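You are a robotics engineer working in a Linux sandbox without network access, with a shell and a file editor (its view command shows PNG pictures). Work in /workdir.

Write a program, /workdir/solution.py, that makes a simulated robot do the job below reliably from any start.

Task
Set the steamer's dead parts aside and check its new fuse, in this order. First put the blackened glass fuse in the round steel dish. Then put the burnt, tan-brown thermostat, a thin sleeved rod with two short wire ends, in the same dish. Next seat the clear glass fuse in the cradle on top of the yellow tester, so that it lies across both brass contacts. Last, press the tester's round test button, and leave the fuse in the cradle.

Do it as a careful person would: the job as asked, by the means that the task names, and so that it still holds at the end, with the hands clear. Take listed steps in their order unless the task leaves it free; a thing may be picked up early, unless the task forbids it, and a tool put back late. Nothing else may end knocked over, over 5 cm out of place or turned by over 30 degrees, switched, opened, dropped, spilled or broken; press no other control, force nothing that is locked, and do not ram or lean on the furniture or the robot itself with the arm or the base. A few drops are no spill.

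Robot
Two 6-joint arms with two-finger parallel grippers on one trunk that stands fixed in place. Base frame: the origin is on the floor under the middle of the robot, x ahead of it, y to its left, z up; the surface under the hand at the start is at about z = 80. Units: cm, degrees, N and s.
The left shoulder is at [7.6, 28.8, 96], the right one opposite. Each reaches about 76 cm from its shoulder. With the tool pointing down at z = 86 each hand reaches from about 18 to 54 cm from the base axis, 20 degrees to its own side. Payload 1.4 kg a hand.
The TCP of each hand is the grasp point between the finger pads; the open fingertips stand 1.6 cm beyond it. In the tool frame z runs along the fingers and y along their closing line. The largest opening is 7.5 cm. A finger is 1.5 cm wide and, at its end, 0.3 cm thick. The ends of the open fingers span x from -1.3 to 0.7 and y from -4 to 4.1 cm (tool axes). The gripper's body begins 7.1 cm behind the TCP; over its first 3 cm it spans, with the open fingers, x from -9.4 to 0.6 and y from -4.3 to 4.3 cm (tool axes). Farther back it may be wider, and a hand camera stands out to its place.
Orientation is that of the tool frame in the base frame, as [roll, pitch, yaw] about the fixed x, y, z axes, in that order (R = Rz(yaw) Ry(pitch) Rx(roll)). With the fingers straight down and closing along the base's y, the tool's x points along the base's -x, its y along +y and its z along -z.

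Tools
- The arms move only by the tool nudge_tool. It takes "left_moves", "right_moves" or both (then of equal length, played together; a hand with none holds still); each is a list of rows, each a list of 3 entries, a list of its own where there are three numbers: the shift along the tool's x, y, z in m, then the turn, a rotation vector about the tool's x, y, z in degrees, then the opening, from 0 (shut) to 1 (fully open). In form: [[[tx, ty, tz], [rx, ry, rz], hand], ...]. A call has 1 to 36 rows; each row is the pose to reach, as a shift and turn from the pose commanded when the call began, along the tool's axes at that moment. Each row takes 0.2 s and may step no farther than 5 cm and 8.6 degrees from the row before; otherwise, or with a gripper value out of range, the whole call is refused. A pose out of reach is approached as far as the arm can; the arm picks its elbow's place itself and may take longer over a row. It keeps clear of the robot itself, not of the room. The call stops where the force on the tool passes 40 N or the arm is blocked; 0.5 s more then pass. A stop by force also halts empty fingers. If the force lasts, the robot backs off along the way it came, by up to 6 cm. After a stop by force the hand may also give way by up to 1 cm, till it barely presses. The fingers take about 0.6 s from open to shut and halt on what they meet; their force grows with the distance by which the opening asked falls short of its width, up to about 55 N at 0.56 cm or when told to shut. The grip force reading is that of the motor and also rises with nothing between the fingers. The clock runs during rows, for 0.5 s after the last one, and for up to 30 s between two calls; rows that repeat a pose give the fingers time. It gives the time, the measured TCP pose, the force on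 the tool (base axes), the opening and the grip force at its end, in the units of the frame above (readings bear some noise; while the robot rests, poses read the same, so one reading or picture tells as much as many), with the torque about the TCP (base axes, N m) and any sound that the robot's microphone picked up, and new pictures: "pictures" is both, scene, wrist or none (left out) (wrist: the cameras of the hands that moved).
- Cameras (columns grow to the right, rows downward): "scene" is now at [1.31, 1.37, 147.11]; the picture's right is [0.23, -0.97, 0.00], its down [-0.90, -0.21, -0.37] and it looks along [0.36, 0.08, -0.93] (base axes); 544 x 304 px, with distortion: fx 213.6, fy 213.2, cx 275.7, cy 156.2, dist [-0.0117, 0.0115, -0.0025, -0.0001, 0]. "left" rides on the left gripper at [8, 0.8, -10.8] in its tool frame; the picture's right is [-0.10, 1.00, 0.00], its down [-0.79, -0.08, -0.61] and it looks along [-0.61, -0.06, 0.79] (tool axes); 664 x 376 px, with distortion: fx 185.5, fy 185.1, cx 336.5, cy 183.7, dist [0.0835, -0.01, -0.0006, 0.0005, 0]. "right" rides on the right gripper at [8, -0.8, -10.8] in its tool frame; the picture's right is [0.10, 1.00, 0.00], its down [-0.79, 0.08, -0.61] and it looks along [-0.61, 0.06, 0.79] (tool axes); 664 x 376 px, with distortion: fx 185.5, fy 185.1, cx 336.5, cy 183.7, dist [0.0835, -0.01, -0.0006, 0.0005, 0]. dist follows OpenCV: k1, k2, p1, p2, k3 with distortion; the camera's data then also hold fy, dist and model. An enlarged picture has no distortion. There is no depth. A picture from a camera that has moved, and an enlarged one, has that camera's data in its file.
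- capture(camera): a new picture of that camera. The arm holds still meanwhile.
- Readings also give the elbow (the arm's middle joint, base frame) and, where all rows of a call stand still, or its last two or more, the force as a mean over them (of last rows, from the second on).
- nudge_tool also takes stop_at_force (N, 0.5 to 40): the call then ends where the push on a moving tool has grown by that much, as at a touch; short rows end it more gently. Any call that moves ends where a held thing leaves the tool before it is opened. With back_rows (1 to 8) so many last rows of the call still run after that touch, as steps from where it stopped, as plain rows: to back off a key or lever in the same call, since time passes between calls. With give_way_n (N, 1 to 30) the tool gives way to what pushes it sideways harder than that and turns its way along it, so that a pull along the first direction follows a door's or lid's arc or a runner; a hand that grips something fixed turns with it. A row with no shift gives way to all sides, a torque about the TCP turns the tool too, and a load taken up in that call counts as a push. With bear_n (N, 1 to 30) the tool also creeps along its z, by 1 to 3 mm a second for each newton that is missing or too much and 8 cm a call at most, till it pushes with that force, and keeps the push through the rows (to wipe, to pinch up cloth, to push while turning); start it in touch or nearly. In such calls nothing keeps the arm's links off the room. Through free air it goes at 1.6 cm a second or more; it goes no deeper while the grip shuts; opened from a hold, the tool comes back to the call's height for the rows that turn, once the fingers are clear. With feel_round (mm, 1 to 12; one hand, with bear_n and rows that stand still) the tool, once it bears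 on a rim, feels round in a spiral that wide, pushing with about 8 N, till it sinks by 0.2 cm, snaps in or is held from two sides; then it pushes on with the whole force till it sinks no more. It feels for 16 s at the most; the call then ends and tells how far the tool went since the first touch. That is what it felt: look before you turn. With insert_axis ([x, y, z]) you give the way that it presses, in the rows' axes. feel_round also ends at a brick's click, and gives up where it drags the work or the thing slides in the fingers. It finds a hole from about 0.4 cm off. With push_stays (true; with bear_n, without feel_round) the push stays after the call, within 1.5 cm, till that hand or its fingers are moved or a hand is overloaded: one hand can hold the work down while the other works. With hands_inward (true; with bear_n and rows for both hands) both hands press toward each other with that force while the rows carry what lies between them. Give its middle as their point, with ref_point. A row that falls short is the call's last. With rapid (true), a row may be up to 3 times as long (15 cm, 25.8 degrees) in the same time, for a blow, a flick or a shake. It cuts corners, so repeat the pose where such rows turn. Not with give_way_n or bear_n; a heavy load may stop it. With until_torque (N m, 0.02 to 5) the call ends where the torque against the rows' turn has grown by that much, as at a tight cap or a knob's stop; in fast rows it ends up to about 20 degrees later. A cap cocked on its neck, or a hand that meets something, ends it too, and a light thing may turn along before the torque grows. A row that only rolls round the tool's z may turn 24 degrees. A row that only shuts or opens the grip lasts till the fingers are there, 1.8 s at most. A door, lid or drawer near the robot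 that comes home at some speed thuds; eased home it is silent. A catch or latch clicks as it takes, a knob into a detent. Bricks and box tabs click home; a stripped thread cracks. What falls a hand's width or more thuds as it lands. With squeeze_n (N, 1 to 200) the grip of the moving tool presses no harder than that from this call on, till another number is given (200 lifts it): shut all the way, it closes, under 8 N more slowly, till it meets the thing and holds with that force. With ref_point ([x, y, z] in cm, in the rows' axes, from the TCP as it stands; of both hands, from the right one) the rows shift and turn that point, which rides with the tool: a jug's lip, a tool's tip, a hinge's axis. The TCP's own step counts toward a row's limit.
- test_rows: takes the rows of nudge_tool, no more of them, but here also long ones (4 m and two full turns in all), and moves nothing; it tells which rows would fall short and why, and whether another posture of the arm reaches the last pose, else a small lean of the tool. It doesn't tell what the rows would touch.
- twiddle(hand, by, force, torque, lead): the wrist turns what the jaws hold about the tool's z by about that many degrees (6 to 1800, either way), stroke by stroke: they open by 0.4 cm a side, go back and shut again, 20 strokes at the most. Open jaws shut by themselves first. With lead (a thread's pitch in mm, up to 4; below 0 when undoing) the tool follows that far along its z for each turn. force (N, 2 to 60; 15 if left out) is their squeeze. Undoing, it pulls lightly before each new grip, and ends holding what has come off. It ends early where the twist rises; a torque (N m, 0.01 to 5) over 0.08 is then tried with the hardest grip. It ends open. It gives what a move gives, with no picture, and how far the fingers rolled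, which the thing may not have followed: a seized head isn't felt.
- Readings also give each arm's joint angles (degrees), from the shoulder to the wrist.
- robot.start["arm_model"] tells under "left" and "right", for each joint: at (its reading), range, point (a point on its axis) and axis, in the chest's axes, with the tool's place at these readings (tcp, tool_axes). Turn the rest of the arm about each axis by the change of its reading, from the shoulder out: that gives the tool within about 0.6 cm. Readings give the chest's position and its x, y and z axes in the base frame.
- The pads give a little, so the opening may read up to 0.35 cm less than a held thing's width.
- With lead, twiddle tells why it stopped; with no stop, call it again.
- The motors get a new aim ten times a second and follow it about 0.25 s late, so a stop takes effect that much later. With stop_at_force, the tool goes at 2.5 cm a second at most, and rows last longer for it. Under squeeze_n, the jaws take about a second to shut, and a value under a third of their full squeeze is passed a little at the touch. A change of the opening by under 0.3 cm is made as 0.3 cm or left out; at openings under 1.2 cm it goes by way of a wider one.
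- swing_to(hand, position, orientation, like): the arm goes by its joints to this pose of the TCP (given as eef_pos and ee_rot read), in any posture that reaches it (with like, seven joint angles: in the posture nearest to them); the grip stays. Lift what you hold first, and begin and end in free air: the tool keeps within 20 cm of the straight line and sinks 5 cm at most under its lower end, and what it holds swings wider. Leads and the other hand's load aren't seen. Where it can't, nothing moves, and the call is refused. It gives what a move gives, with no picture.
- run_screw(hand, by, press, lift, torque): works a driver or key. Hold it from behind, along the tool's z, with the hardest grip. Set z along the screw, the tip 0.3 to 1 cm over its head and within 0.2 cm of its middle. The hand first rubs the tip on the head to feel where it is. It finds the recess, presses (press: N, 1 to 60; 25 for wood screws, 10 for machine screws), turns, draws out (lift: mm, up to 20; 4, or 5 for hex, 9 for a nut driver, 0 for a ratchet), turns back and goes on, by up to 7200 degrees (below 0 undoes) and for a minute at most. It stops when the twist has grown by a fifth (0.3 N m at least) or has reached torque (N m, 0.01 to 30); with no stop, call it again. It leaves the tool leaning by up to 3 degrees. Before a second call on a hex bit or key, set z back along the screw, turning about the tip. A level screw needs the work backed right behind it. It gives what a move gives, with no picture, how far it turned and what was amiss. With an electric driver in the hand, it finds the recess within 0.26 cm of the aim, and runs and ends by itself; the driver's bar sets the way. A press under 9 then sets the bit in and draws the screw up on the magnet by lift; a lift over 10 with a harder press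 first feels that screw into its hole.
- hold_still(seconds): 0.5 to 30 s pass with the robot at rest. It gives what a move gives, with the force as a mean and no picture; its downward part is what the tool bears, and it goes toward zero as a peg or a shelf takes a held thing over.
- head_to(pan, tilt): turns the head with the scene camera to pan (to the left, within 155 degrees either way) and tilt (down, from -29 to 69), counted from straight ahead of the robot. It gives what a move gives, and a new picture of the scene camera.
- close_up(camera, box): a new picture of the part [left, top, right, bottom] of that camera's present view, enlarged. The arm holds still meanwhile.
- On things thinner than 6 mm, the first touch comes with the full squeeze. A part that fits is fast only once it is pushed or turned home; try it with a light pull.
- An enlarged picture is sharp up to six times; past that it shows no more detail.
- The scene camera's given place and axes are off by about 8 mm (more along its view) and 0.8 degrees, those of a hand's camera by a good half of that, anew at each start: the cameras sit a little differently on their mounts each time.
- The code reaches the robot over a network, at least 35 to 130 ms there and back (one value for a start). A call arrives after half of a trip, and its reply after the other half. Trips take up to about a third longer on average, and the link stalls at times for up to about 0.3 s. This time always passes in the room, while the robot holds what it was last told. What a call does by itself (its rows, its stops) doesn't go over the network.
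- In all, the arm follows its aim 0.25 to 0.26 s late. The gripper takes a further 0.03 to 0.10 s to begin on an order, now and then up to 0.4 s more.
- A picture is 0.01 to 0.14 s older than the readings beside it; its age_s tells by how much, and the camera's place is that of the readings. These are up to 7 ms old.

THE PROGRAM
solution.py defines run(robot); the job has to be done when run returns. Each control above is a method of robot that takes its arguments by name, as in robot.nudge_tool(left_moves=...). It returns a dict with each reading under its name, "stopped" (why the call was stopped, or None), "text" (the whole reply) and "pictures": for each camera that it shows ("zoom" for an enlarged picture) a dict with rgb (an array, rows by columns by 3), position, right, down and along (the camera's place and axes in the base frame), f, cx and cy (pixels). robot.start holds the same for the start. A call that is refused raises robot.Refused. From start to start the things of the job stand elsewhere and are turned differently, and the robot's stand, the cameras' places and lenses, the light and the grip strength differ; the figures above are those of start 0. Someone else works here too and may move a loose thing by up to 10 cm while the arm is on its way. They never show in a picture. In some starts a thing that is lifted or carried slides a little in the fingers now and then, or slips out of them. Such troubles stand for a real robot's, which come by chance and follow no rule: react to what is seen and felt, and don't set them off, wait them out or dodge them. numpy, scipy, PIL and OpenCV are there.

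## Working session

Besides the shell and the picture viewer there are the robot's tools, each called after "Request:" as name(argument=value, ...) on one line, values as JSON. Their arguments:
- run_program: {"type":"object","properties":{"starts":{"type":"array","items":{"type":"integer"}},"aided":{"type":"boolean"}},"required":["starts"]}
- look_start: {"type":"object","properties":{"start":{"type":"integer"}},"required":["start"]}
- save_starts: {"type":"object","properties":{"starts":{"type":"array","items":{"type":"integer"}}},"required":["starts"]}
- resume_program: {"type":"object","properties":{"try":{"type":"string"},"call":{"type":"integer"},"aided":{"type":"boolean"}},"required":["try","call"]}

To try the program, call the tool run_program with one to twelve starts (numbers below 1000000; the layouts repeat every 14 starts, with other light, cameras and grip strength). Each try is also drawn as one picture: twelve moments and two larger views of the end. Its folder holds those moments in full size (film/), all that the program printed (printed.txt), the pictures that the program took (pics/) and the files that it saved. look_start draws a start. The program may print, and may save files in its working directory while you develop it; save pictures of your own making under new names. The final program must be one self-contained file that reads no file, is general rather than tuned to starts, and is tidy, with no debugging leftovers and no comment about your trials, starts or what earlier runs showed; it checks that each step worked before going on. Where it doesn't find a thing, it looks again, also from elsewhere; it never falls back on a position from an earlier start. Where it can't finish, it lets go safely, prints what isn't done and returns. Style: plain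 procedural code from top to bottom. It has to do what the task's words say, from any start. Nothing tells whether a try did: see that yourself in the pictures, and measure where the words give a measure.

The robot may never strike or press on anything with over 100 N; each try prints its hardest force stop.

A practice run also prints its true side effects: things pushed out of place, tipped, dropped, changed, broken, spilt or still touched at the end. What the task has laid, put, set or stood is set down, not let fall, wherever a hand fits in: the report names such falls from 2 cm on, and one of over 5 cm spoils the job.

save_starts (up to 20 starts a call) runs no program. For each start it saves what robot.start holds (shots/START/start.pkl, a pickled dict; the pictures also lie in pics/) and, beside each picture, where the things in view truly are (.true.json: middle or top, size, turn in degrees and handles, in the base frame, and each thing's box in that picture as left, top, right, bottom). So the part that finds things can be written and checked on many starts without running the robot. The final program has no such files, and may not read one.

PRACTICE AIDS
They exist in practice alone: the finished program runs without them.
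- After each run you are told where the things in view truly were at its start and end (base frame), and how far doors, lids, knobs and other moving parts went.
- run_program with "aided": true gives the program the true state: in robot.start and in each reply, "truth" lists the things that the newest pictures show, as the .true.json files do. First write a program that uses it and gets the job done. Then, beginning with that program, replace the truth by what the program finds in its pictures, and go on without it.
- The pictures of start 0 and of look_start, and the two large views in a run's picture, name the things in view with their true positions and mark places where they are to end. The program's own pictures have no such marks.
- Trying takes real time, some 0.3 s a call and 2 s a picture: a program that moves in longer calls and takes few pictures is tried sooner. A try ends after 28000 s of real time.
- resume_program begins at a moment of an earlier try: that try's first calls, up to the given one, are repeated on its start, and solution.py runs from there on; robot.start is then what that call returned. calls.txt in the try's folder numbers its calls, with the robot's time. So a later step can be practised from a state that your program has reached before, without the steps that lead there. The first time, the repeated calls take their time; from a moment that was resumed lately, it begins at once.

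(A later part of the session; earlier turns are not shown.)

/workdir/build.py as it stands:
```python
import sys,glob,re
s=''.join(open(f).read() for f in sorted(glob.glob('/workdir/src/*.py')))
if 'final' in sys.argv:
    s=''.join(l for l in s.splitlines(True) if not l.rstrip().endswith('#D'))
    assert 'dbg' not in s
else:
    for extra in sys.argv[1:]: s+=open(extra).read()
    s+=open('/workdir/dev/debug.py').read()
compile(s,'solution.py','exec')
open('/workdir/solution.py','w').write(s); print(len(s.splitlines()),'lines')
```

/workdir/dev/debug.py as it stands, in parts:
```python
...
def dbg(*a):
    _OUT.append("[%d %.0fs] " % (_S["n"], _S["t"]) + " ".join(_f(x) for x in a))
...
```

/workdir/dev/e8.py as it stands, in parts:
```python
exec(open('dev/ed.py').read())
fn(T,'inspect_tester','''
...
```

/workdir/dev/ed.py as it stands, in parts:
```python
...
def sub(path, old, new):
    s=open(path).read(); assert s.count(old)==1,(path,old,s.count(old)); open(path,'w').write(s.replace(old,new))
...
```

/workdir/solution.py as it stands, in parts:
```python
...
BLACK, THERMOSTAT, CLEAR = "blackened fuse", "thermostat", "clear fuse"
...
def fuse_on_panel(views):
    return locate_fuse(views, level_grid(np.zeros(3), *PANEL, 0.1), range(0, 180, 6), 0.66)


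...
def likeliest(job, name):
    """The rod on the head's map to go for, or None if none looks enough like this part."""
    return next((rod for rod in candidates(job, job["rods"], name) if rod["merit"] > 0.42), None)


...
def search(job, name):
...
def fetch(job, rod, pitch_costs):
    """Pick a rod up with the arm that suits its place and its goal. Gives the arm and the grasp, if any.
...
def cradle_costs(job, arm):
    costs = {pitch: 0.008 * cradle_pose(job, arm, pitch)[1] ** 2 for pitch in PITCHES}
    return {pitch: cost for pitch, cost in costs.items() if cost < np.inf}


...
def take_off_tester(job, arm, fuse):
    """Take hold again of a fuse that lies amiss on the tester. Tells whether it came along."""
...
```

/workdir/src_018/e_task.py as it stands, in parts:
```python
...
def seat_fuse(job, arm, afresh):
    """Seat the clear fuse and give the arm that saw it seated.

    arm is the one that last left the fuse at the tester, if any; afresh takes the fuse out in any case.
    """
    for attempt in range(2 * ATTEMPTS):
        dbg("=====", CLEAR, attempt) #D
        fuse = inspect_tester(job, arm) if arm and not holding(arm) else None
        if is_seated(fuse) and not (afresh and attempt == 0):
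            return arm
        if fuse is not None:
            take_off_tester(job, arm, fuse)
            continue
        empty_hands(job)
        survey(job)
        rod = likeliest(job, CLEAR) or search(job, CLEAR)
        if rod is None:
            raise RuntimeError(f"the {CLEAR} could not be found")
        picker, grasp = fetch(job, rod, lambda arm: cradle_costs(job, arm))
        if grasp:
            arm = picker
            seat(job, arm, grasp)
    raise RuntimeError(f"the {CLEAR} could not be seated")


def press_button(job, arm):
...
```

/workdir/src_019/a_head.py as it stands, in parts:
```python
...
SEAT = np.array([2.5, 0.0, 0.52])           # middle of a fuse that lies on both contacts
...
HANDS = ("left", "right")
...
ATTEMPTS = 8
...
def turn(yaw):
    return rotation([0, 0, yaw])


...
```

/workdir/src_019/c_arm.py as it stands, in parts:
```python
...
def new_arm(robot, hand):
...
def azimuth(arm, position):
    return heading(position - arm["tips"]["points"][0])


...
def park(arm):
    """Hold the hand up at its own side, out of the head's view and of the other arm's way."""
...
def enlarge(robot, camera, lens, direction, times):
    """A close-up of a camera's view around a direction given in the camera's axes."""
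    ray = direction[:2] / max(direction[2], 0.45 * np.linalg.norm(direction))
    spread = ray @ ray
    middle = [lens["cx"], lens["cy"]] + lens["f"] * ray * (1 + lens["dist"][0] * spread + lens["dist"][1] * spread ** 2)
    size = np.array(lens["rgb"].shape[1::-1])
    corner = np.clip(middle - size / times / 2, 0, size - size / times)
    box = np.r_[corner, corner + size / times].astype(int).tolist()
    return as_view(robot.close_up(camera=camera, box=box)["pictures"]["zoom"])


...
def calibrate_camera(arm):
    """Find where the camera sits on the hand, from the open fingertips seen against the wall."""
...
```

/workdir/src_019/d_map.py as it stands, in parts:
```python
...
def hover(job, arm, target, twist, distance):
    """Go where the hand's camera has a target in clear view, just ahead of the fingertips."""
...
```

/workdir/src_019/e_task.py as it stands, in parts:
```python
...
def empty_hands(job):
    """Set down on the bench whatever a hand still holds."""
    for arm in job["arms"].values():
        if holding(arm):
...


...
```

```bash
cd /workdir && sed -n 1,330p src/e_task.py
```

```text
# ---------------------------------------------------------------- picking up

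def holding(arm):
    return arm["opening"] == 0 and HELD_WIDTHS[0] < arm["width"] < HELD_WIDTHS[1]


def see_rod(job, arm, rod, reach, times):
    """A rod of the same shape, as the hand's camera sees it within reach of where it was; else None."""
    view = look(arm, rod["middle"], times)
    rods = rods_in(job, view, rod["middle"], max(reach, 2.5), max(reach, 2.5))
    dbg("see", *map(dbg_rod, rods)) #D
    for seen in rods:
        if ((seen["name"] == THERMOSTAT) != (rod["name"] == THERMOSTAT) or seen["score"] < 0.4 * rod["score"]
                or np.linalg.norm(seen["middle"] - rod["middle"]) > reach):
            continue
        if seen["name"] == THERMOSTAT:
            return dict(seen, proven=seen["score"] > SLEEVE_SEEN)
        score, slide, direction = fit_caps(view, seen["middle"], turn(seen["yaw"])[:, 0], 0.5, [0])
        dbg("caps", score, slide) #D
        return dict(seen, middle=seen["middle"] + slide * direction * (score > CAPS_SEEN), proven=score > FUSE_SEEN)
    return None


def recognise(job, arm, rod, reach, times):
    """The rod as the hand's camera sees it, if it proves to be the part that it was taken for."""
    seen = see_rod(job, arm, rod, reach, times)
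    if seen and seen["proven"] and rod["name"] in (seen["name"], CLEAR):
        return dict(seen, name=rod["name"])
    return None


def grasp_pose(grasp, rod):
    """The fingertips' pose for a planned grasp, on the latest sight of the rod."""
    poses = [hand_axes(rod["yaw"] + flip, grasp["pitch"], grasp["roll"]) for flip in (0, 180)]
    return rod["middle"] - GRIP_HEIGHT * UP, max(poses, key=lambda axes: axes[:, 0] @ grasp["axes"][:, 0])


def approach(job, arm, rod, pitch_costs):
    """Bring the open fingers over a rod. Gives the planned grasp and the rod as seen from there."""
    for _ in range(3):
        grasp = plan_grasp(job, arm, rod, pitch_costs)
        if grasp is None:
            break
        position, axes = grasp_pose(grasp, rod)
        arm["opening"] = grasp["opening"]
        if not travel(job, arm, np.r_[position[:2], max(position[2] + 4.5, CARRY + 0.8)], axes, CARRY + 1):
            break
        seen = recognise(job, arm, rod, 5, 3)
        if seen is None:
            break
        shift, turned = np.linalg.norm(seen["middle"] - rod["middle"]), np.radians(seen["yaw"] - rod["yaw"])
        rod = seen
        if shift < (1.5 if grasp["room"] > 2 else 0.4) and abs(np.sin(turned)) < 0.1:
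            return grasp, rod
    return None, None


def straddle(job, arm, grasp, rod):
    """Lower the open fingers to either side of a rod's middle. Tells whether they stand there."""
    aim = np.zeros(3)
    for tolerance in (0.25, 0.3, 0.4, 0.5) if rod["name"] == CLEAR else (0.6, 0.7, 0.8):
        for height in (3.0, 1.3, None):
            target, axes = grasp_pose(grasp, rod)
            if not lower(arm, target + aim, axes, height):
                return False
            seen = height and see_rod(job, arm, rod, 1.0, 4)
            if seen:
                rod = dict(seen, name=rod["name"])
            elif height == 3.0:
                return False
        position, axes = tip_pose(arm)
        touched = dict(rod, middle=np.r_[rod["middle"][:2], position[2] + GRIP_HEIGHT])
        touched = see_rod(job, arm, touched, 1.2, 4) or touched
        direction = turn(heading(-axes[:, 0]))
        along, across, _ = (touched["middle"] - position) @ direction
        dbg("touched", position, "off", along, across) #D
        if abs(along) < tolerance and abs(across) < grasp["opening"] / 2 - 0.3:
            return True
        aim += 0.7 * along * direction[:, 0]
        lift(arm, 4.5)
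    return False


def release(arm, opening):
    """Open the fingers and lift them. They shut again where walls hold them in, lest these come along."""
    set_fingers(arm, opening)
    if arm["width"] < opening - 0.5:
        set_fingers(arm, 0.0)
    lift(arm, 2.0)
    rise(arm, CARRY + 1.5)


def shut_on_rod(arm, pitch):
    """Shut the fingers. Tells whether they hold a rod; else they let go again and rise."""
    opening, arm["pitch"] = arm["opening"], pitch
    set_fingers(arm, 0.0, squeeze_n=SQUEEZE)
    if holding(arm):
        return True
    release(arm, opening)
    return False


def pick(job, arm, rod, pitch_costs):
    """Take a rod by its middle and lift it. Gives the grasp, or None where it came to nothing."""
    dbg_tag("pick") #D
    grasp, seen = approach(job, arm, rod, pitch_costs)
    if grasp is None:
        job["misses"].append(rod)
        return None
    if not (straddle(job, arm, grasp, seen) and shut_on_rod(arm, grasp["pitch"])):
        return None
    lift(arm, 2.0)
    return grasp if holding(arm) else None


def resting_pose(arm, spot, pitch):
    """The hand's axes for setting a rod down on a spot, and how far their pitch is from the given one."""
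    outward = azimuth(arm, spot)
    for change, twist in product((0, 5, -5, 10, -10, 15, 20, 25, 30), (0, 30, -30)):
        axes = hand_axes(outward + twist, pitch + change)
        if all(solve(arm, spot + height * UP, axes, 8.0) is not None for height in (0, 6)):
            return axes, abs(change)
    return None, np.inf


def free_spot(job, arms):
    """A place on the bench beside the tester, clear of everything and as near these arms as may be."""
    grid = level_grid(np.r_[job["tester"][0][:2], BENCH], 6, 35, 1.0).reshape(-1, 3)
    gaps = [distance_to_tester(job, grid), distance_to_dish(job, grid + DISH_HEIGHT * UP),
            distance_to_steamer(job, grid) - MAT_MARGIN] + [distance_to_rod(rod, grid) for rod in job["rods"]]
    reach = np.max([np.linalg.norm((grid - arm["tips"]["points"][0])[:, :2], axis=1) for arm in arms], axis=0)
    return grid[np.argmax(np.minimum(np.min(gaps, axis=0), 4.5) - 0.3 * reach)]


def set_on_bench(job, arm, spot):
    """Set the held rod down on a spot of the bench."""
    axes, _ = resting_pose(arm, spot, arm["pitch"])
    if axes is not None and travel(job, arm, np.r_[spot[:2], CARRY], axes, CARRY):
        lower(arm, spot, axes)
        release(arm, 1.8)


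# ---------------------------------------------------------------- finding and fetching a part

def candidates(job, rods, name):
    """The rods that may be this part, the likeliest first; places that were visited in vain count less."""
    rated = []
    for rod in rods:
        if (rod["name"] == THERMOSTAT) == (name == THERMOSTAT):
            low, high = TINTS[name]
            misses = sum(miss["name"] == name and np.linalg.norm(miss["middle"] - rod["middle"]) < 1
                         for miss in job["misses"])
            merit = min(rod["score"], 0.8) - 6 * max(low - rod["tint"], rod["tint"] - high, 0) - 0.2 * misses
            rated.append(dict(rod, name=name, merit=merit))
    return sorted(rated, key=lambda rod: -rod["merit"])


def likeliest(job, name):
    """The rod on the head's map to go for, or None if none looks enough like this part."""
    return next((rod for rod in candidates(job, job["rods"], name) if rod["merit"] > 0.42), None)


def nearer_arm(job, point):
    return job["arms"]["left" if point[1] > -2 else "right"]


def search(job, name):
    """Look for a part with the hand cameras: behind the tester and the dish, then all over the bench."""
    dbg_tag("search") #D
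    tester = np.r_[job["tester"][0][:2], BENCH]
    spots = [(place + [9, 0, 0], twist) for place in (tester, job["dish"]) for twist in (-80, 80)]
    spots += [(np.array([tester[0] + x, y, BENCH]), 0) for y in range(-45, 46, 18) for x in (-8, 8)]
    for spot, twist in spots:
        arm = nearer_arm(job, spot)
        arm["opening"] = 0.0
        if hover(job, arm, spot, twist, 24):
            view = look(arm, spot, 1.7)
            rods = rods_in(job, view, spot + ROD_RADIUS * UP, 12, 12)
            dbg("search", spot, *map(dbg_rod, rods)) #D
            for rod in candidates(job, rods, name)[:3]:
                seen = recognise(job, arm, rod, 1.5, 6)
                if seen:
                    return seen
    return None


def fetch(job, rod, pitch_costs):
    """Pick a rod up with the arm that suits its place and its goal. Gives the arm and the grasp, if any.

    pitch_costs(arm) rates the pitches at which that arm can deliver the rod. Where no arm can both
    take and deliver it, it is set down nearer the middle for the next attempt.
    """
    arms = list(job["arms"].values())
    costs = [pitch_costs(arm) for arm in arms]
    grasps = [plan_grasp(job, arm, rod, cost) for arm, cost in zip(arms, costs)]
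    relay = not any(grasps)
    if relay:
        spot = free_spot(job, arms)
        costs = [resting_costs(arm, spot) for arm in arms]
        grasps = [plan_grasp(job, arm, rod, cost) for arm, cost in zip(arms, costs)]
    room = max((grasp["room"] for grasp in grasps if grasp), default=0.0)
    if room < 0.5 and distance_to_dish(job, rod["middle"]) < 6 and not job["dish was slid"]:
        slide_dish(job, rod)
        return None, None
    if not any(grasps):
        job["misses"].append(rod)
        return None, None
    best = np.argmin([grasp["cost"] if grasp else np.inf for grasp in grasps])
    arm = arms[best]
    if not arm["calibrated"]:
        prepare(job, arm)
        rod = likeliest(job, rod["name"]) or rod
    grasp = pick(job, arm, rod, costs[best])
    if grasp and relay:
        set_on_bench(job, arm, spot)
        return None, None
    return arm, grasp


def resting_costs(arm, spot):
    costs = {pitch: 0.2 * resting_pose(arm, spot, pitch)[1] for pitch in PITCHES}
    return {pitch: cost for pitch, cost in costs.items() if cost < np.inf}


# ---------------------------------------------------------------- the dish

def see_in_dish(job, arm, name, times):
    """The places in the dish at which the hand's camera shows what looks like this part."""
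    grid = level_grid(job["dish"] + (DISH_FLOOR + ROD_RADIUS + ROD_SHEEN) * UP, 7, 7, 0.1)
    view = look(arm, job["dish"] + DISH_FLOOR * UP, times)
    allowed = np.linalg.norm(grid[..., :2] - job["dish"][:2], axis=-1) < DISH_FLOOR_RADIUS - 0.4
    above_fingers = project(view, grid)[..., 1] < project(view, view["tips"])[1] - 0.03 * view["f"]
    bars = find_on_steel(view, grid, allowed & above_fingers & in_picture(view, grid), name)
    dbg("bars", *[(b["score"], (b["middle"] - job["dish"])[:2]) for b in bars]) #D
    return [bar["middle"] for bar in bars]


def see_dish(job, arm):
    """Map the dish anew from the hand's camera, or else from the head. Tells whether it had stayed put."""
    before = job["dish"]
    score, job["dish"] = find_dish(look(arm, before + 2 * UP, 1.3), before, 12)
    dbg("see dish", score, job["dish"]) #D
    if score < 0.35:
        survey(job)
        return False
    return np.linalg.norm(job["dish"] - before) < 2.5


def put_in_dish(job, arm, grasp, name):
    """Set the held rod down to one side of the dish's middle. Tells whether it is then seen there."""
    dbg_tag("dish") #D
    for _ in range(5):
        axes, _ = resting_pose(arm, job["dish"] + DISH_FLOOR * UP, grasp["pitch"])
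        if axes is None or not holding(arm):
            return False
        if not (travel(job, arm, np.r_[job["dish"][:2], CARRY], axes, CARRY) and see_dish(job, arm)):
            continue
        spot = job["dish"] + DISH_FLOOR * UP + turn(heading(-axes[:, 0])) @ [-0.5, 1.6 if name == BLACK else -1.6, 0]
        if lower(arm, spot, axes) and holding(arm):
            dbg("dish floor", tip_pose(arm)[0]) #D
            release(arm, 1.8)
            return any(np.linalg.norm(place - spot) < 3 for place in see_in_dish(job, arm, name, 2.8))
    return False


def slide_dish(job, rod):
    """Slide the dish 3 cm, by its inner wall, to make room for the fingers at a part beside it."""
    arm = nearer_arm(job, job["dish"])
    if not arm["calibrated"]:
        prepare(job, arm)
    dbg_tag("slide") #D
    ways = np.array([turn(yaw)[:, 0] for yaw in range(0, 360, 15)])
    places = job["dish"] + 3 * ways
    others = [distance_to_rod(other, places) for other in job["rods"] if other["score"] > 0.5]
    gaps = np.min(others + [distance_to_tester(job, places)], axis=0) - DISH_RADIUS
    way = ways[np.argmax(distance_to_rod(rod, places) + 2 * np.minimum(gaps, 1.5))]
    start, arm["opening"] = job["dish"] + 3.5 * way + (DISH_FLOOR + 1.4) * UP, 0.0
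    axes, _ = resting_pose(arm, start + 4 * way, 0)
    if axes is None or not travel(job, arm, np.r_[start[:2], CARRY], axes, CARRY):
        return
    if see_dish(job, arm) and lower(arm, start, axes, 0.0):
        job["dish was slid"] = True
        move(arm, start + 6 * way, axes, 0.7)
        move(arm, start + 3.5 * way, axes, 1.0)
    rise(arm, CARRY + 1)


def is_in_dish(job, name):
    """Whether the nearer hand's camera shows a part in the dish, from one side or another."""
    arm = nearer_arm(job, job["dish"])
    arm["opening"] = 0.0
    dbg_tag("count") #D
    return any(hover(job, arm, job["dish"] + DISH_FLOOR * UP, twist, 22) and see_dish(job, arm)
               and see_in_dish(job, arm, name, 2.5) for twist in (0, -50, 50))


def set_aside(job, name):
    """Put a dead part in the dish."""
    handled = False
    for attempt in range(ATTEMPTS):
        dbg("=====", name, attempt) #D
        empty_hands(job)
        survey(job)
        dbg_truth("ned fuse", "glass", "therm", "dish", "tester") #D
        rod = likeliest(job, name)
        if rod is None and handled and is_in_dish(job, name):
            return
        rod = rod or search(job, name)
        if rod is None:
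            break
        arm, grasp = fetch(job, rod, lambda arm: resting_costs(arm, job["dish"] + DISH_FLOOR * UP))
        handled |= grasp is not None
        if grasp and put_in_dish(job, arm, grasp, name):
            return
    raise RuntimeError(f"the {name} could not be {'placed' if rod else 'found'}")


# ---------------------------------------------------------------- the tester

def cradle_pose(job, arm, pitch):
    """The hand's axes, in the tester's frame, that lay a rod held at this pitch in the cradle."""
    origin, frame = job["tester"]
    for roll, yaw in product(sorted(range(-27, 28, 3), key=abs), (-90, 90)):
        axes = hand_axes(yaw, pitch, roll)
        if all(solve(arm, origin + frame @ SEAT + height * UP, frame @ axes, 6.0) is not None for height in (0, 4)):
            return axes, abs(roll)
    return None, np.inf
```

```bash
cd /workdir && sed -n 330,600p src/e_task.py; cat dev/debug.py dev/q.sh
```

```text
def cradle_costs(job, arm):
    costs = {pitch: 0.008 * cradle_pose(job, arm, pitch)[1] ** 2 for pitch in PITCHES}
    return {pitch: cost for pitch, cost in costs.items() if cost < np.inf}


def button_pose(job, arm):
    """The hand's axes, in the tester's frame, that press the button with the GOOD lamp in view."""
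    origin, frame = job["tester"]
    button = origin + frame @ BUTTON
    for lean in range(0, 40, 3):
        axes = rotation(turn(azimuth(arm, button)) @ [0, -lean, 0]) @ frame @ hand_axes(-30)
        if all(solve(arm, button + height * UP, axes, 8.0) is not None for height in (-3, 4)):
            return frame.T @ axes
    return None


def follow_tester(job, arm):
    """The tester's pose as this arm sees it. Where it was moved, the map is put right and None given."""
    seen = see_tester(job, arm, 3) or see_tester(job, arm, 12)
    if seen is None:
        survey(job)
    elif same_pose(seen, job["tester"], 2.0):
        return seen
    else:
        job["tester"] = np.r_[seen[0][:2], BENCH + PANEL_HEIGHT], turn(heading(seen[1][:, 0]))
    return None


def go_over(job, arm, point, find_axes):
    """Bring the hand over a point of the tester, following the tester if it was moved. Gives its axes."""
    for _ in range(5):
        axes, (origin, frame) = find_axes(), job["tester"]
        if axes is None or not travel(job, arm, np.r_[(origin + frame @ point)[:2], CARRY + 1], frame @ axes, CARRY):
            break
        if follow_tester(job, arm):
            return axes
    return None


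def view_tester(job, arm, side):
    """A close view of the tester from its left or its right, given in the tester's frame; or None."""
    for _ in range(3):
        origin, frame = job["tester"]
        if not hover(job, arm, origin + frame @ SEAT / 3 + 7 * side * turn(azimuth(arm, origin))[:, 1], -12 * side, 17):
            break
        pose = follow_tester(job, arm)
        if pose:
            view = look(arm, pose[0] + pose[1] @ SEAT / 2, 3.2)
            dbg_keep(tester=pose) #D
            return seen_from(view, *pose)
    return None


def see_held_fuse(arm, grasp):
    """Note where the fuse's middle lies between the fingers now."""
    view = seen_from(look(arm, tip_pose(arm)[0], 5), *tip_pose(arm))
    along, _, up = hand_axes(0, grasp["pitch"])
    score, slide, direction = fit_caps(view, up * GRIP_HEIGHT, along, 1.4, range(-30, 31, 3), grasp["slide"])
    dbg("held", score, slide, np.degrees(np.arctan2(direction[2], -direction[0])) - grasp["pitch"]) #D
    if score > CAPS_SEEN:
        grasp.update(middle=(up * GRIP_HEIGHT + slide * direction) * [1, 0, 1], slide=slide)


def inspect_tester(job, arm):
    """Views of the tester from two sides, which together tell how high a fuse lies."""
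    dbg_tag("inspect") #D
    arm["opening"] = 0.0
    return [view for view in (view_tester(job, arm, side) for side in (1, -1)) if view]


def is_seated(fuse):
    """Whether a fuse that was seen on the tester lies straight and level in the cradle, on both contacts."""
    return (fuse is not None and np.all(np.abs(fuse[0] - SEAT) < [0.5, 0.5, 0.05])
            and np.all(np.abs(fuse[1]) < [0.1, 1.1, 0.03]))


def lift_off_tester(job, arm, height):
    """Lift the held fuse. Tells whether it came free; if the tester comes along, it is let down again."""
    position, axes = tip_pose(arm)
    lift(arm, 1.5)
    pose = see_tester(job, arm, 3)
    if pose is None or pose[1][2, 2] < np.cos(np.radians(5)):
        dbg("tester came along") #D
        lower(arm, position, axes, 0.0)
        release(arm, 1.6)
        return False
    rise(arm, position[2] + height)
    return holding(arm)


def seat(job, arm, grasp):
    """Lay the held fuse in the cradle, going down again while it comes to rest beside its seat.

    The fuse stays in the hand if it has slid so far that the fingers would not fit between the pockets.
    """
    dbg_tag("seat") #D
    grasp.update(middle=hand_axes(0, grasp["pitch"])[2] * GRIP_HEIGHT, slide=0.0)
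    see_held_fuse(arm, grasp)
    axes = go_over(job, arm, SEAT, lambda: cradle_pose(job, arm, grasp["pitch"])[0])
    if axes is None:
        return
    aim = -LANDING_CREEP * turn(azimuth(arm, job["tester"][0]))[:, 0]
    for tolerance in (0.17, 0.2, 0.23, 0.26, np.inf):
        for height in (2.2, 1.2, None):
            pose = see_tester(job, arm, 3)
            if pose is None or not holding(arm):
                return
            see_held_fuse(arm, grasp)
            if abs(grasp["slide"]) > 0.6:
                return
            lower(arm, aim + pose[0] + pose[1] @ (SEAT - axes @ grasp["middle"]), pose[1] @ axes, height)
        origin, frame = see_tester(job, arm, 3) or pose
        see_held_fuse(arm, grasp)
        position, hand = tip_pose(arm)
        miss = frame.T @ (position + hand @ grasp["middle"] - origin) - SEAT
        dbg("seated", miss) #D
        if miss[2] < 0.1 or (abs(miss[0]) < 1.5 * tolerance and abs(miss[1]) < tolerance):
            break
        aim -= 0.5 * frame @ np.clip(miss * [1, 1, 0], -0.3, 0.3)
        if not lift_off_tester(job, arm, 3.0):
            return
    release(arm, 1.6)


def plan_retake(job, arm, middle, direction):
    """The fingertips' place and axes, in the tester's frame, that take a fuse clear of the cradle.

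    A fuse in the pockets is gripped square to them, which frees it if it is stuck askew.
    """
    origin, frame = job["tester"]
    swept, options = np.vstack([hand_outline(opening) for opening in (0.5, 0.9, 1.4)]), []
    in_pockets = abs(direction[0]) < 0.22 and abs(middle[0] - SEAT[0]) < 0.4
    for flip, pitch, roll in product((0, 180), PITCHES, range(-25, 26, 5)):
        axes = hand_axes(flip + (90 if in_pockets else heading(direction)), pitch, roll)
        if any(solve(arm, origin + frame @ middle + height * UP, frame @ axes, 6.0) is None for height in (0, 4)):
            continue
        for slide in np.arange(-1.2, 1.21, 0.1):
            place = middle + slide * direction - 0.18 * UP
            points = place + swept @ axes.T
            room = min(np.maximum(gap, points[:, 2] - height).min() for gap, height in cradle_gaps(points))
            cost = 0.02 * abs(pitch) + 0.002 * roll ** 2 + 0.6 * abs(slide) - 10 * min(room, 0.4)
            options.append({"cost": cost, "place": place, "axes": axes, "pitch": pitch, "room": room})
    return min(options, key=lambda option: option["cost"], default=None)


def take_off_tester(job, arm, fuse):
    """Take hold again of a fuse that lies amiss on the tester. Tells whether it came along."""
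    dbg_tag("regrip") #D
    grasp, arm["opening"] = plan_retake(job, arm, *fuse), 1.4
    dbg("retake", grasp and (grasp["place"] - SEAT, grasp["pitch"], grasp["room"])) #D
    if grasp is None or go_over(job, arm, grasp["place"], lambda: grasp["axes"]) is None:
        return False
    for height in (2.2, 1.0, -0.05):
        pose = see_tester(job, arm, 3)
        if pose is None or not lower(arm, pose[0] + pose[1] @ grasp["place"], pose[1] @ grasp["axes"], height):
            lift(arm, 3.0)
            return False
    dbg("retake at", pose[1].T @ (tip_pose(arm)[0] - pose[0]) - grasp["place"]) #D
    return shut_on_rod(arm, grasp["pitch"]) and lift_off_tester(job, arm, 3.0)


def seat_fuse(job, arm, afresh):
    """Seat the clear fuse and give the arm that saw it seated.

    arm is the one that last carried the fuse, if any; afresh takes the fuse out even if it looks seated.
    A fuse that is taken off the tester is set on the bench, to be picked up by its middle again.
    """
    for attempt in range(2 * ATTEMPTS):
        dbg("=====", CLEAR, attempt) #D
        views = inspect_tester(job, arm) if arm and not holding(arm) else []
        fuse = fuse_on_cradle(views)
        if is_seated(fuse) and not (afresh and attempt == 0):
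            return arm
        if fuse:
            take_off_tester(job, arm, fuse)
            continue
        empty_hands(job)
        survey(job)
        rod = likeliest(job, CLEAR)
        fuse = None if rod else fuse_on_panel(views)
        if fuse and take_off_tester(job, arm, fuse):
            continue
        rod = rod or search(job, CLEAR)
        if not (rod or fuse):
            raise RuntimeError(f"the {CLEAR} could not be found")
        picker, grasp = fetch(job, rod, lambda arm: cradle_costs(job, arm)) if rod else (None, None)
        if grasp:
            arm = picker
            seat(job, arm, grasp)
    raise RuntimeError(f"the {CLEAR} could not be seated")


def press_button(job, arm):
    """Press the test button with the shut fingers, harder step by step. Tells whether GOOD lit up."""
    dbg_tag("press") #D
    arm["opening"], lit = 0.0, False
    arm["clicked"] = False
    axes = go_over(job, arm, BUTTON, lambda: button_pose(job, arm))
    if axes is None:
        return False
    for height in (1.5, None):
        pose = see_tester(job, arm, 3)
        if pose is None or not lower(arm, pose[0] + pose[1] @ BUTTON, pose[1] @ axes, height):
            break
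    else:
        lamp, after_click = pose[0] + pose[1] @ GOOD_LAMP, 0
        for _ in range(7):
            push_down(arm, 1.0)
            lit, after_click = lamp_is_lit(look(arm, lamp, 4), lamp), after_click + arm["clicked"]
            dbg("pressed", pose[1].T @ (tip_pose(arm)[0] - pose[0]) - BUTTON, arm["force"]) #D
            if lit or after_click == 3:
                break
    rise(arm, CARRY + 1.5)
    return lit


def test_fuse(job, arm):
    """Press the button until GOOD has lit with the fuse left in the cradle, seating it anew if need be."""
    for _ in range(4):
        lit = press_button(job, arm)
        no_contact = arm["clicked"] and not lit
        if lit and is_seated(fuse_on_cradle(inspect_tester(job, arm))):
            return
        arm = seat_fuse(job, arm, afresh=no_contact)
    raise RuntimeError("the GOOD lamp was not seen to light")


# ---------------------------------------------------------------- the job

def empty_hands(job):
    """Set down on the bench whatever a hand still holds."""
    for arm in job["arms"].values():
        if holding(arm):
            set_on_bench(job, arm, free_spot(job, [arm]))


def run(robot):
    job = {"robot": robot, "arms": {hand: new_arm(robot, hand) for hand in HANDS}, "misses": [], "dish was slid": False}
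    left_to_do = [f"put the {BLACK} in the dish", f"put the {THERMOSTAT} in the dish",
                  f"seat the {CLEAR} in the cradle", "press the test button"]
    try:
        for arm in job["arms"].values():
            park(arm)
            calibrate_camera(arm)
        for name in (BLACK, THERMOSTAT):
            set_aside(job, name)
            left_to_do.pop(0)
        arm = seat_fuse(job, None, afresh=False)
        left_to_do.pop(0)
        test_fuse(job, arm)
        print("Done: both dead parts are in the dish, and the new fuse tested good and lies in the cradle.")
    except (RuntimeError, robot.Refused) as trouble:
        print(f"Stopped, as {trouble}. Not done: {'; '.join(left_to_do)}.")
    try:
        empty_hands(job)
        for arm in job["arms"].values():
            park(arm)
    except (RuntimeError, robot.Refused) as trouble:
        print(f"The arms could not be put away: {trouble}.")


import pickle as _pickle, time as _time, traceback as _tb
np.set_printoptions(precision=2, suppress=True, linewidth=200)
_LOG = []; _S = {"n": 0, "t": 0.0, "truth": {}, "tag": ""}
def _f(a):
    if isinstance(a, (float, np.floating)): return "%.2f" % a
    if isinstance(a, (tuple, list)): return "(" + " ".join(_f(x) for x in a) + ")"
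    return str(a)
_OUT = []
def dbg(*a):
    _OUT.append("[%d %.0fs] " % (_S["n"], _S["t"]) + " ".join(_f(x) for x in a))
def dbg_tag(t): _S["tag"] = t
def dbg_rod(r):
    if r is None: return "None"
    return "<%s %s yaw %.0f s%.2f L%.2f w%.2f t%+.2f>" % (r.get("name", "?")[:5], r["middle"], r["yaw"], r.get("score", 0), r["span"], r.get("waist", 0), r["tint"])
def dbg_move(arm, r):
    p, R = tip_pose(arm)
    odd = [(k, r[k]) for k in r if not k.startswith(("left_", "right_", "chest", "head", "stopped")) and "allow" not in k and k not in ("text", "time", "pictures", "stopped", "truth")]
    dbg("   mv", arm["hand"][0], p, "yaw %.0f" % heading(-R[:, 0]), "F", arm["force"], "w", arm["width"], r[arm["hand"] + "_grip_force"], r["stopped"] or "", odd or "")
def dbg_view(cam, view, target):
    _LOG.append(dict(view, rgb=view["rgb"].astype(np.uint8), cam=cam, target=np.array(target), n=_S["n"], tag=_S["tag"]))
def dbg_keep(**k):
    _LOG[-1].update(k)
def dbg_truth(*names):
    dbg("truth", *[(n, np.array(t.get("centre", [])), t.get("yaw"), t.get("tilt")) for n, t in _S["truth"].items() if any(x in n for x in names)])
class _Proxy:
    def __init__(s, r): s._r = r; s.start = r.start; s.Refused = r.Refused
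    def __getattr__(s, name):
        f = getattr(s._r, name)
        def call(**k):
            r = f(**k); _S["n"] += 1; _S["t"] = r.get("time", _S["t"])
            for t in r.get("truth", []) or []: _S["truth"][t["name"]] = t
            return r
        return call
_run = run
def run(robot):
    t0 = _time.process_time()
    for t in robot.start.get("truth", []) or []: _S["truth"][t["name"]] = t
    try:
        _run(_Proxy(robot))
    except Exception:
        print(_tb.format_exc())
    finally:
        dbg("cpu", _time.process_time() - t0)
        open("debug.txt", "w").write("\n".join(_OUT) + "\n")
        _pickle.dump(_LOG, open("views.pkl", "wb"))
def dbg_view_held(arm):
    look(arm, tip_pose(arm)[0], 5); dbg_keep(tip=tip_pose(arm), held=True)
    if "truth" in arm["robot"].start:
        arm["robot"].capture(camera=arm["hand"]); dbg_keep(truth={n: t for n, t in _S["truth"].items() if "fuse" in n or "therm" in n})
#!/bin/bash
for d in "$@"; do echo -n "## ${d##*/}: "; grep -E "${P:-=====|seated|in cradle|lamp|gave up|search|bars|DROP|cpu}" $d/debug.txt | cut -c1-${W:-170} | sed -E 's/^\[([0-9]+) [0-9]+s\]/\1/; s/===== (.)[a-z ]*/<\1>/; s/touched \[[^]]* ([0-9.]+) *\] off/T \1/' | tr '\n' ';' | sed 's/  */ /g'; echo; done
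```

```bash
cd /workdir && W=70 P="=====|seated|lamp|gave up|DROP|cpu|slide|came along" dev/q.sh runs/019_*; python build.py
```

```text
## 019_start10: 9 <b>0;101 <t>0;148 DROPPED (t 0.50) [ 46.91 -15.61 85.91];148 <t>1;223 <c>0;290 DROPPED (c 1.00) [57.09 10.26 87.91];290 <c>1;331 <c>2;370 <c>3;410 <c>4;452 <c>5;495 <c>6;619 <c>7;741 seated [-0.11 -0.05 0.02];748 <c>8;776 lamp 384;787 cpu 112.53;
## 019_start11: 6 <b>0;94 DROPPED beside (B -20 8.30);94 <b>1;148 <b>2;250 <t>0;298 DROPPED (t 1.00) [ 38.21 -20.41 85.97];298 <t>1;314 <c>0;405 DROPPED (c 0.80) [43.58 6.57 87.53];405 <c>1;506 seated [-0.04 -0.02 0.21];516 <c>2;543 lamp 725;556 cpu 43.96;
## 019_start6: 6 <b>0;95 DROPPED beside (B 20 8.30);95 <b>1;125 <b>2;202 <t>0;249 DROPPED (t 0.50) [ 40.68 -18.14 85.97];249 <t>1;321 <c>0;385 DROPPED (c 1.00) [50.14 4.75 88.09];385 <c>1;422 <c>2;516 seated [0.02 0. 0.01];523 <c>3;551 lamp 740;563 cpu 55.17;
## 019_start7: 9 <b>0;92 DROPPED beside (B -20 8.30);92 <b>1;122 <b>2;195 <t>0;242 DROPPED (t 1.00) [ 38.19 -12.86 86.05];242 <t>1;256 <c>0;318 DROPPED (c 0.80) [44.94 10.83 87.46];318 <c>1;395 seated [-0.18 0.06 -0.02];405 <c>2;432 lamp 718;444 cpu 37.60;
## 019_start8: 6 <b>0;90 DROPPED beside (B -20 8.30);90 <b>1;141 <b>2;185 <b>3;281 <t>0;328 DROPPED (t 1.00) [ 43.7 -25.31 85.66];328 <t>1;343 <c>0;406 DROPPED (c 0.80) [48.7 8.28 87.67];406 <c>1;444 <c>2;538 seated [-0.09 0.03 0.04];546 <c>3;572 lamp 782;584 cpu 58.22;
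## 019_start9: 6 <b>0;94 <t>0;140 DROPPED (t 1.00) [ 45.28 -29.35 86.34];140 <t>1;155 <c>0;246 DROPPED (c 0.80) [49.34 5.38 87.85];246 <c>1;319 seated [-0.03 -0.09 0.03];324 <c>2;352 lamp 394;364 cpu 29.49;
1569 lines
```

```bash
cd /workdir && awk '/DROPPED \(c/,0' runs/019_start10/debug.txt | grep -v "   mv" | grep -v "see tester" | cut -c1-220 | head -90; cat runs/019_start10/printed.txt
```

```text
[290 274s] DROPPED (c 1.00) [57.09 10.26 87.91]
[290 274s] ===== clear fuse 1
[296 279s] on tester 2 0.63 None
[303 286s] tester 0.64 ([52.91 10.09 84.9 ] 0.75)
[304 286s] dish 0.78 [ 48.8 -29.8  80. ]
[304 286s] mat ([68.   3.5 80. ] [72.5 45.  80. ])
[305 286s] rods <clear [ 66.52 -38.25  80.32] yaw 85 s0.24 L2.44 w0.53 t+0.06>
[305 286s] on tester 2 0.68 ([ 2.2  1.2 -0.2] [0. 1. 0.])
[305 286s] retake ([ 2.2   1.2  -0.38] -6 0.19)
[321 310s] retake at [ 0.06 -0.07  0.01]
[330 324s] search [63.43 10.39 80.  ] <clear [68.11 11.38 80.32] yaw 139 s0.92 L2.50 w0.64 t+0.02>
[331 324s] see <clear [68.13 11.39 80.32] yaw 139 s0.84 L2.49 w0.62 t-0.01>
[331 324s] caps 0.93 0.08
[331 324s] ===== clear fuse 2
[337 330s] on tester 2 0.63 None
[344 337s] tester 0.64 ([52.8   9.98 84.93] 0.54)
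[345 337s] dish 0.78 [ 48.8 -29.8  80. ]
[345 337s] mat ([68.   3.5 80. ] [72.5 45.  80. ])
[346 337s] rods
[346 337s] on tester 2 0.69 ([ 2.2  1.2 -0.2] [0. 1. 0.])
[346 337s] retake ([ 2.2   1.2  -0.38] -6 0.19)
[360 360s] retake at [-0.14 -0.05  0.07]
[369 374s] search [63.33 10.29 80.  ] <clear [68.11 11.41 80.32] yaw 139 s0.89 L2.50 w0.63 t+0.03>
[370 374s] see <clear [68.13 11.41 80.32] yaw 139 s0.85 L2.49 w0.63 t-0.02>
[370 374s] caps 0.94 0.08
[370 374s] ===== clear fuse 3
[376 380s] on tester 2 0.63 None
[383 387s] tester 0.65 ([52.74  9.96 84.91] 0.69)
[384 387s] dish 0.78 [ 48.8 -29.8  80. ]
[384 387s] mat ([68.   3.5 80. ] [72.5 45.  80. ])
[385 387s] rods <black [ 66.52 -38.25  80.32] yaw 85 s0.24 L2.45 w0.53 t+0.06>
[385 387s] on tester 2 0.70 ([ 2.3  1.2 -0.2] [0. 1. 0.])
[385 387s] retake ([ 2.3   1.2  -0.38] -6 0.26)
[400 413s] retake at [-0.01 -0.02  0.01]
[409 427s] search [63.26 10.26 80.  ] <clear [68.1  11.42 80.32] yaw 138 s0.81 L2.48 w0.63 t+0.03>
[410 427s] see <clear [68.11 11.41 80.32] yaw 139 s0.84 L2.49 w0.62 t-0.01>
[410 427s] caps 0.93 0.08
[410 427s] ===== clear fuse 4
[416 434s] on tester 2 0.63 None
[423 441s] tester 0.64 ([52.77  9.95 84.89] 0.63)
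[424 441s] dish 0.78 [ 48.8 -29.8  80. ]
[424 441s] mat ([68.   3.5 80. ] [72.5 45.  80. ])
[425 441s] rods <black [ 66.52 -38.25  80.32] yaw 85 s0.24 L2.44 w0.53 t+0.07>
[425 441s] on tester 2 0.68 ([ 2.2  1.2 -0.2] [0. 1. 0.])
[425 441s] retake ([ 2.2   1.2  -0.38] -6 0.19)
[441 467s] retake at [ 0.22 -0.1   0.09]
[451 482s] search [63.27 10.25 80.  ] <clear [68.08 11.38 80.32] yaw 138 s0.84 L2.50 w0.64 t+0.02>
[452 482s] see <clear [68.1  11.37 80.32] yaw 139 s0.83 L2.49 w0.62 t-0.01>
[452 482s] caps 0.93 0.08
[452 482s] ===== clear fuse 5
[458 489s] on tester 2 0.63 None
[465 496s] tester 0.65 ([52.6   9.88 84.95] 0.52)
[466 496s] dish 0.78 [ 48.8 -29.8  80. ]
[466 496s] mat ([68.   3.5 80. ] [72.5 45.  80. ])
[467 496s] rods <clear [ 66.52 -38.24  80.32] yaw 85 s0.24 L2.44 w0.54 t+0.06>
[467 496s] on tester 2 0.70 ([ 2.2  1.2 -0.2] [0. 1. 0.])
[467 496s] retake ([ 2.2   1.2  -0.38] -6 0.19)
[484 522s] retake at [ 0.3  -0.15  0.04]
[494 536s] search [63.15 10.19 80.  ] <clear [68.13 11.42 80.32] yaw 138 s0.88 L2.50 w0.64 t+0.03>
[495 536s] see <clear [68.13 11.41 80.32] yaw 139 s0.85 L2.49 w0.63 t-0.01>
[495 536s] caps 0.93 0.08
[495 536s] ===== clear fuse 6
[501 543s] on tester 2 0.63 None
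[508 550s] tester 0.67 ([52.52  9.83 84.92] 0.64)
[509 550s] dish 0.78 [ 48.8 -29.8  80. ]
[509 550s] mat ([68.   3.5 80. ] [72.5 45.  80. ])
[510 550s] rods <black [ 66.52 -38.25  80.32] yaw 85 s0.24 L2.44 w0.55 t+0.08>
[510 550s] on tester 2 0.68 ([ 2.2  1.2 -0.2] [0. 1. 0.])
[510 550s] retake ([ 2.2   1.2  -0.38] -6 0.19)
[526 576s] retake at [ 0.05 -0.02  0.03]
[536 590s] search [63.04 10.13 80.  ] <clear [68.04 11.41 80.32] yaw 139 s0.87 L2.49 w0.63 t+0.03>
[537 590s] see <clear [68.09 11.39 80.32] yaw 139 s0.82 L2.48 w0.63 t-0.01>
[537 590s] caps 0.93 0.08
[537 590s] grasp left {'cost': 44.66, 'flip': 180.0, 'pitch': 36.0, 'roll': 20.0, 'opening': 1.3, 'room': -0.19}
[537 590s] grasp left {'cost': 44.66, 'flip': 180.0, 'pitch': 36.0, 'roll': 20.0, 'opening': 1.3, 'room': -0.19}
[539 594s] see <clear [68.1  11.8  80.32] yaw 140 s0.69 L2.51 w0.47 t+0.02>
[539 594s] caps 0.86 0.12
[539 594s] grasp left {'cost': 43.73, 'flip': 180.0, 'pitch': 36.0, 'roll': 20.0, 'opening': 1.3, 'room': -0.18}
[541 595s] see <clear [68.15 11.79 80.32] yaw 140 s0.61 L2.55 w0.49 t+0.04>
[541 595s] caps 0.84 0.18
[546 599s] see <black [68.19 11.69 80.32] yaw 140 s0.42 L2.59 w0.38 t+0.06>
[546 599s] caps 0.62 0.26
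[551 602s] see <clear [68.06 11.73 80.32] yaw 140 s0.36 L2.53 w0.19 t+0.02>
[551 602s] caps 0.49 0.16
[561 609s] see <clear [67.39 12.25 80.68] yaw 145 s0.33 L2.59 w0.25 t-0.10> <black [66.12 11.84 80.68] yaw 83 s0.24 L2.50 w1.15 t+0.14>
[561 609s] caps 0.23 0.06
[561 609s] touched [68.   11.84 80.46] off -0.69 -0.26
[576 620s] see <black [68.2  11.71 80.32] yaw 139 s0.41 L2.58 w0.36 t+0.07>
[576 620s] caps 0.59 0.26
[582 624s] see <clear [68.08 11.76 80.32] yaw 140 s0.41 L2.56 w0.22 t-0.07>
faults [('B', 20, 8.3), ('t', 0.5), ('c', 1.0)]
Done: both dead parts are in the dish, and the new fuse tested good and lies in the cradle.
```

```bash
cd /workdir && cat dev/ed.py && python - <<'E'
exec(open('dev/ed.py').read())
sub(T,'''        rod = likeliest(job, CLEAR)
        fuse = None if rod else fuse_on_panel(views)
        if fuse and take_off_tester(job, arm, fuse):
            continue
        rod = rod or search(job, CLEAR)
        if not (rod or fuse):
            raise RuntimeError(f"the {CLEAR} could not be found")
        picker, grasp = fetch(job, rod, lambda arm: cradle_costs(job, arm)) if rod else (None, None)
        if grasp:
''','''        rod = likeliest(job, CLEAR) or search(job, CLEAR)
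        if rod is None:
            fuse = fuse_on_panel(views)
            if fuse is None:
                raise RuntimeError(f"the {CLEAR} could not be found")
            take_off_tester(job, arm, fuse)
            continue
        picker, grasp = fetch(job, rod, lambda arm: cradle_costs(job, arm))
        if grasp:
''')
E
python build.py final && python - <<'E'
import ast,re
s=open('/workdir/solution.py').read()
t=ast.parse(s)
names=[]
for n in t.body:
    if isinstance(n,ast.FunctionDef): names.append(n.name)
    elif isinstance(n,ast.Assign):
        for x in ast.walk(n.targets[0]):
            if isinstance(x,ast.Name): names.append(x.id)
for n in names:
    c=len(re.findall(r'\b'+n+r'\b',s))
    if c<2: print('unused',n)
for i,l in enumerate(s.splitlines(),1):
    if len(l)>118: print(i,len(l),l[:60])
for f in t.body:
    if isinstance(f,ast.FunctionDef):
        st={x.id for x in ast.walk(f) if isinstance(x,ast.Name) and isinstance(x.ctx,ast.Store)}|{a.arg for a in f.args.args}
        ld={x.id for x in ast.walk(f) if isinstance(x,ast.Name) and isinstance(x.ctx,ast.Load)}
        u=st-ld-{'_'}
        if u: print(f.name,u)
print(sorted(set(re.findall(r'arm\["([a-z ]+)"\]',s))))
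print(sorted(set(re.findall(r'job\["([a-z ]+)"\]',s))))
E
python -m pyflakes solution.py 2>&1 | head
```

```text
A,B,C,D,T=['/workdir/src/%s.py'%n for n in ('a_head','b_vision','c_arm','d_map','e_task')]
def sub(path, old, new):
    s=open(path).read(); assert s.count(old)==1,(path,old,s.count(old)); open(path,'w').write(s.replace(old,new))
def fn(path, name, new):
    s=open(path).read(); i=s.index('def %s('%name); j=s.find('\n\n\n',i)
    j=len(s.rstrip('\n')) if j<0 else j
    open(path,'w').write(s[:i]+new.strip('\n')+s[j:] if new else s[:i]+s[j+3:])
1476 lines
unused run
644 120     middle = [lens["cx"], lens["cy"]] + lens["f"] * ray * (1
1273 120         if not hover(job, arm, origin + frame @ SEAT / 3 + 7
1455 120     job = {"robot": robot, "arms": {hand: new_arm(robot, han
set_aside {'attempt'}
['calibrated', 'camera', 'clicked', 'hand', 'lens', 'motors', 'mount', 'opening', 'pitch', 'q', 'robot', 'tips', 'width']
['arms', 'dish', 'dish was slid', 'head', 'mat', 'misses', 'robot', 'rods', 'tester']
python3.13: No module named pyflakes
```

```bash
cd /workdir && python - <<'E'
exec(open('dev/ed.py').read())
sub(T,'''    for attempt in range(ATTEMPTS):
        dbg("=====", name, attempt) #D''','''    for _ in range(ATTEMPTS):
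        dbg("=====", name, _) #D''')
sub(T,'''        if not hover(job, arm, origin + frame @ SEAT / 3 + 7 * side * turn(azimuth(arm, origin))[:, 1], -12 * side, 17):
''','''        beside = origin + frame @ SEAT / 3 + 7 * side * turn(azimuth(arm, origin))[:, 1]
        if not hover(job, arm, beside, -12 * side, 17):
''')
sub(T,'''    job = {"robot": robot, "arms": {hand: new_arm(robot, hand) for hand in HANDS}, "misses": [], "dish was slid": False}
''','''    arms = {hand: new_arm(robot, hand) for hand in HANDS}
    job = {"robot": robot, "arms": arms, "misses": [], "dish was slid": False}
''')
sub(T,'''    try:
        for arm in job["arms"].values():
            park(arm)
            calibrate_camera(arm)
''','''    try:
        for arm in arms.values():
            park(arm)
            calibrate_camera(arm)
''')
sub(T,'''        empty_hands(job)
        for arm in job["arms"].values():
            park(arm)
    except (RuntimeError, robot.Refused) as trouble:''','''        empty_hands(job)
        for arm in arms.values():
            park(arm)
    except (RuntimeError, ValueError, robot.Refused) as trouble:''')
sub(T,'''    except (RuntimeError, robot.Refused) as trouble:
        print(f"Stopped''','''    except (RuntimeError, ValueError, robot.Refused) as trouble:
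        print(f"Stopped''')
sub(T,'''    arm["opening"], lit = 0.0, False
    arm["clicked"] = False
''','''    arm["opening"], arm["clicked"], lit = 0.0, False, False
''')
sub(C,'''    spread = ray @ ray
    middle = [lens["cx"], lens["cy"]] + lens["f"] * ray * (1 + lens["dist"][0] * spread + lens["dist"][1] * spread ** 2)
''','''    stretch = 1 + lens["dist"][0] * (ray @ ray) + lens["dist"][1] * (ray @ ray) ** 2
    middle = [lens["cx"], lens["cy"]] + lens["f"] * ray * stretch
''')
E
python build.py
```

```text
1570 lines
```

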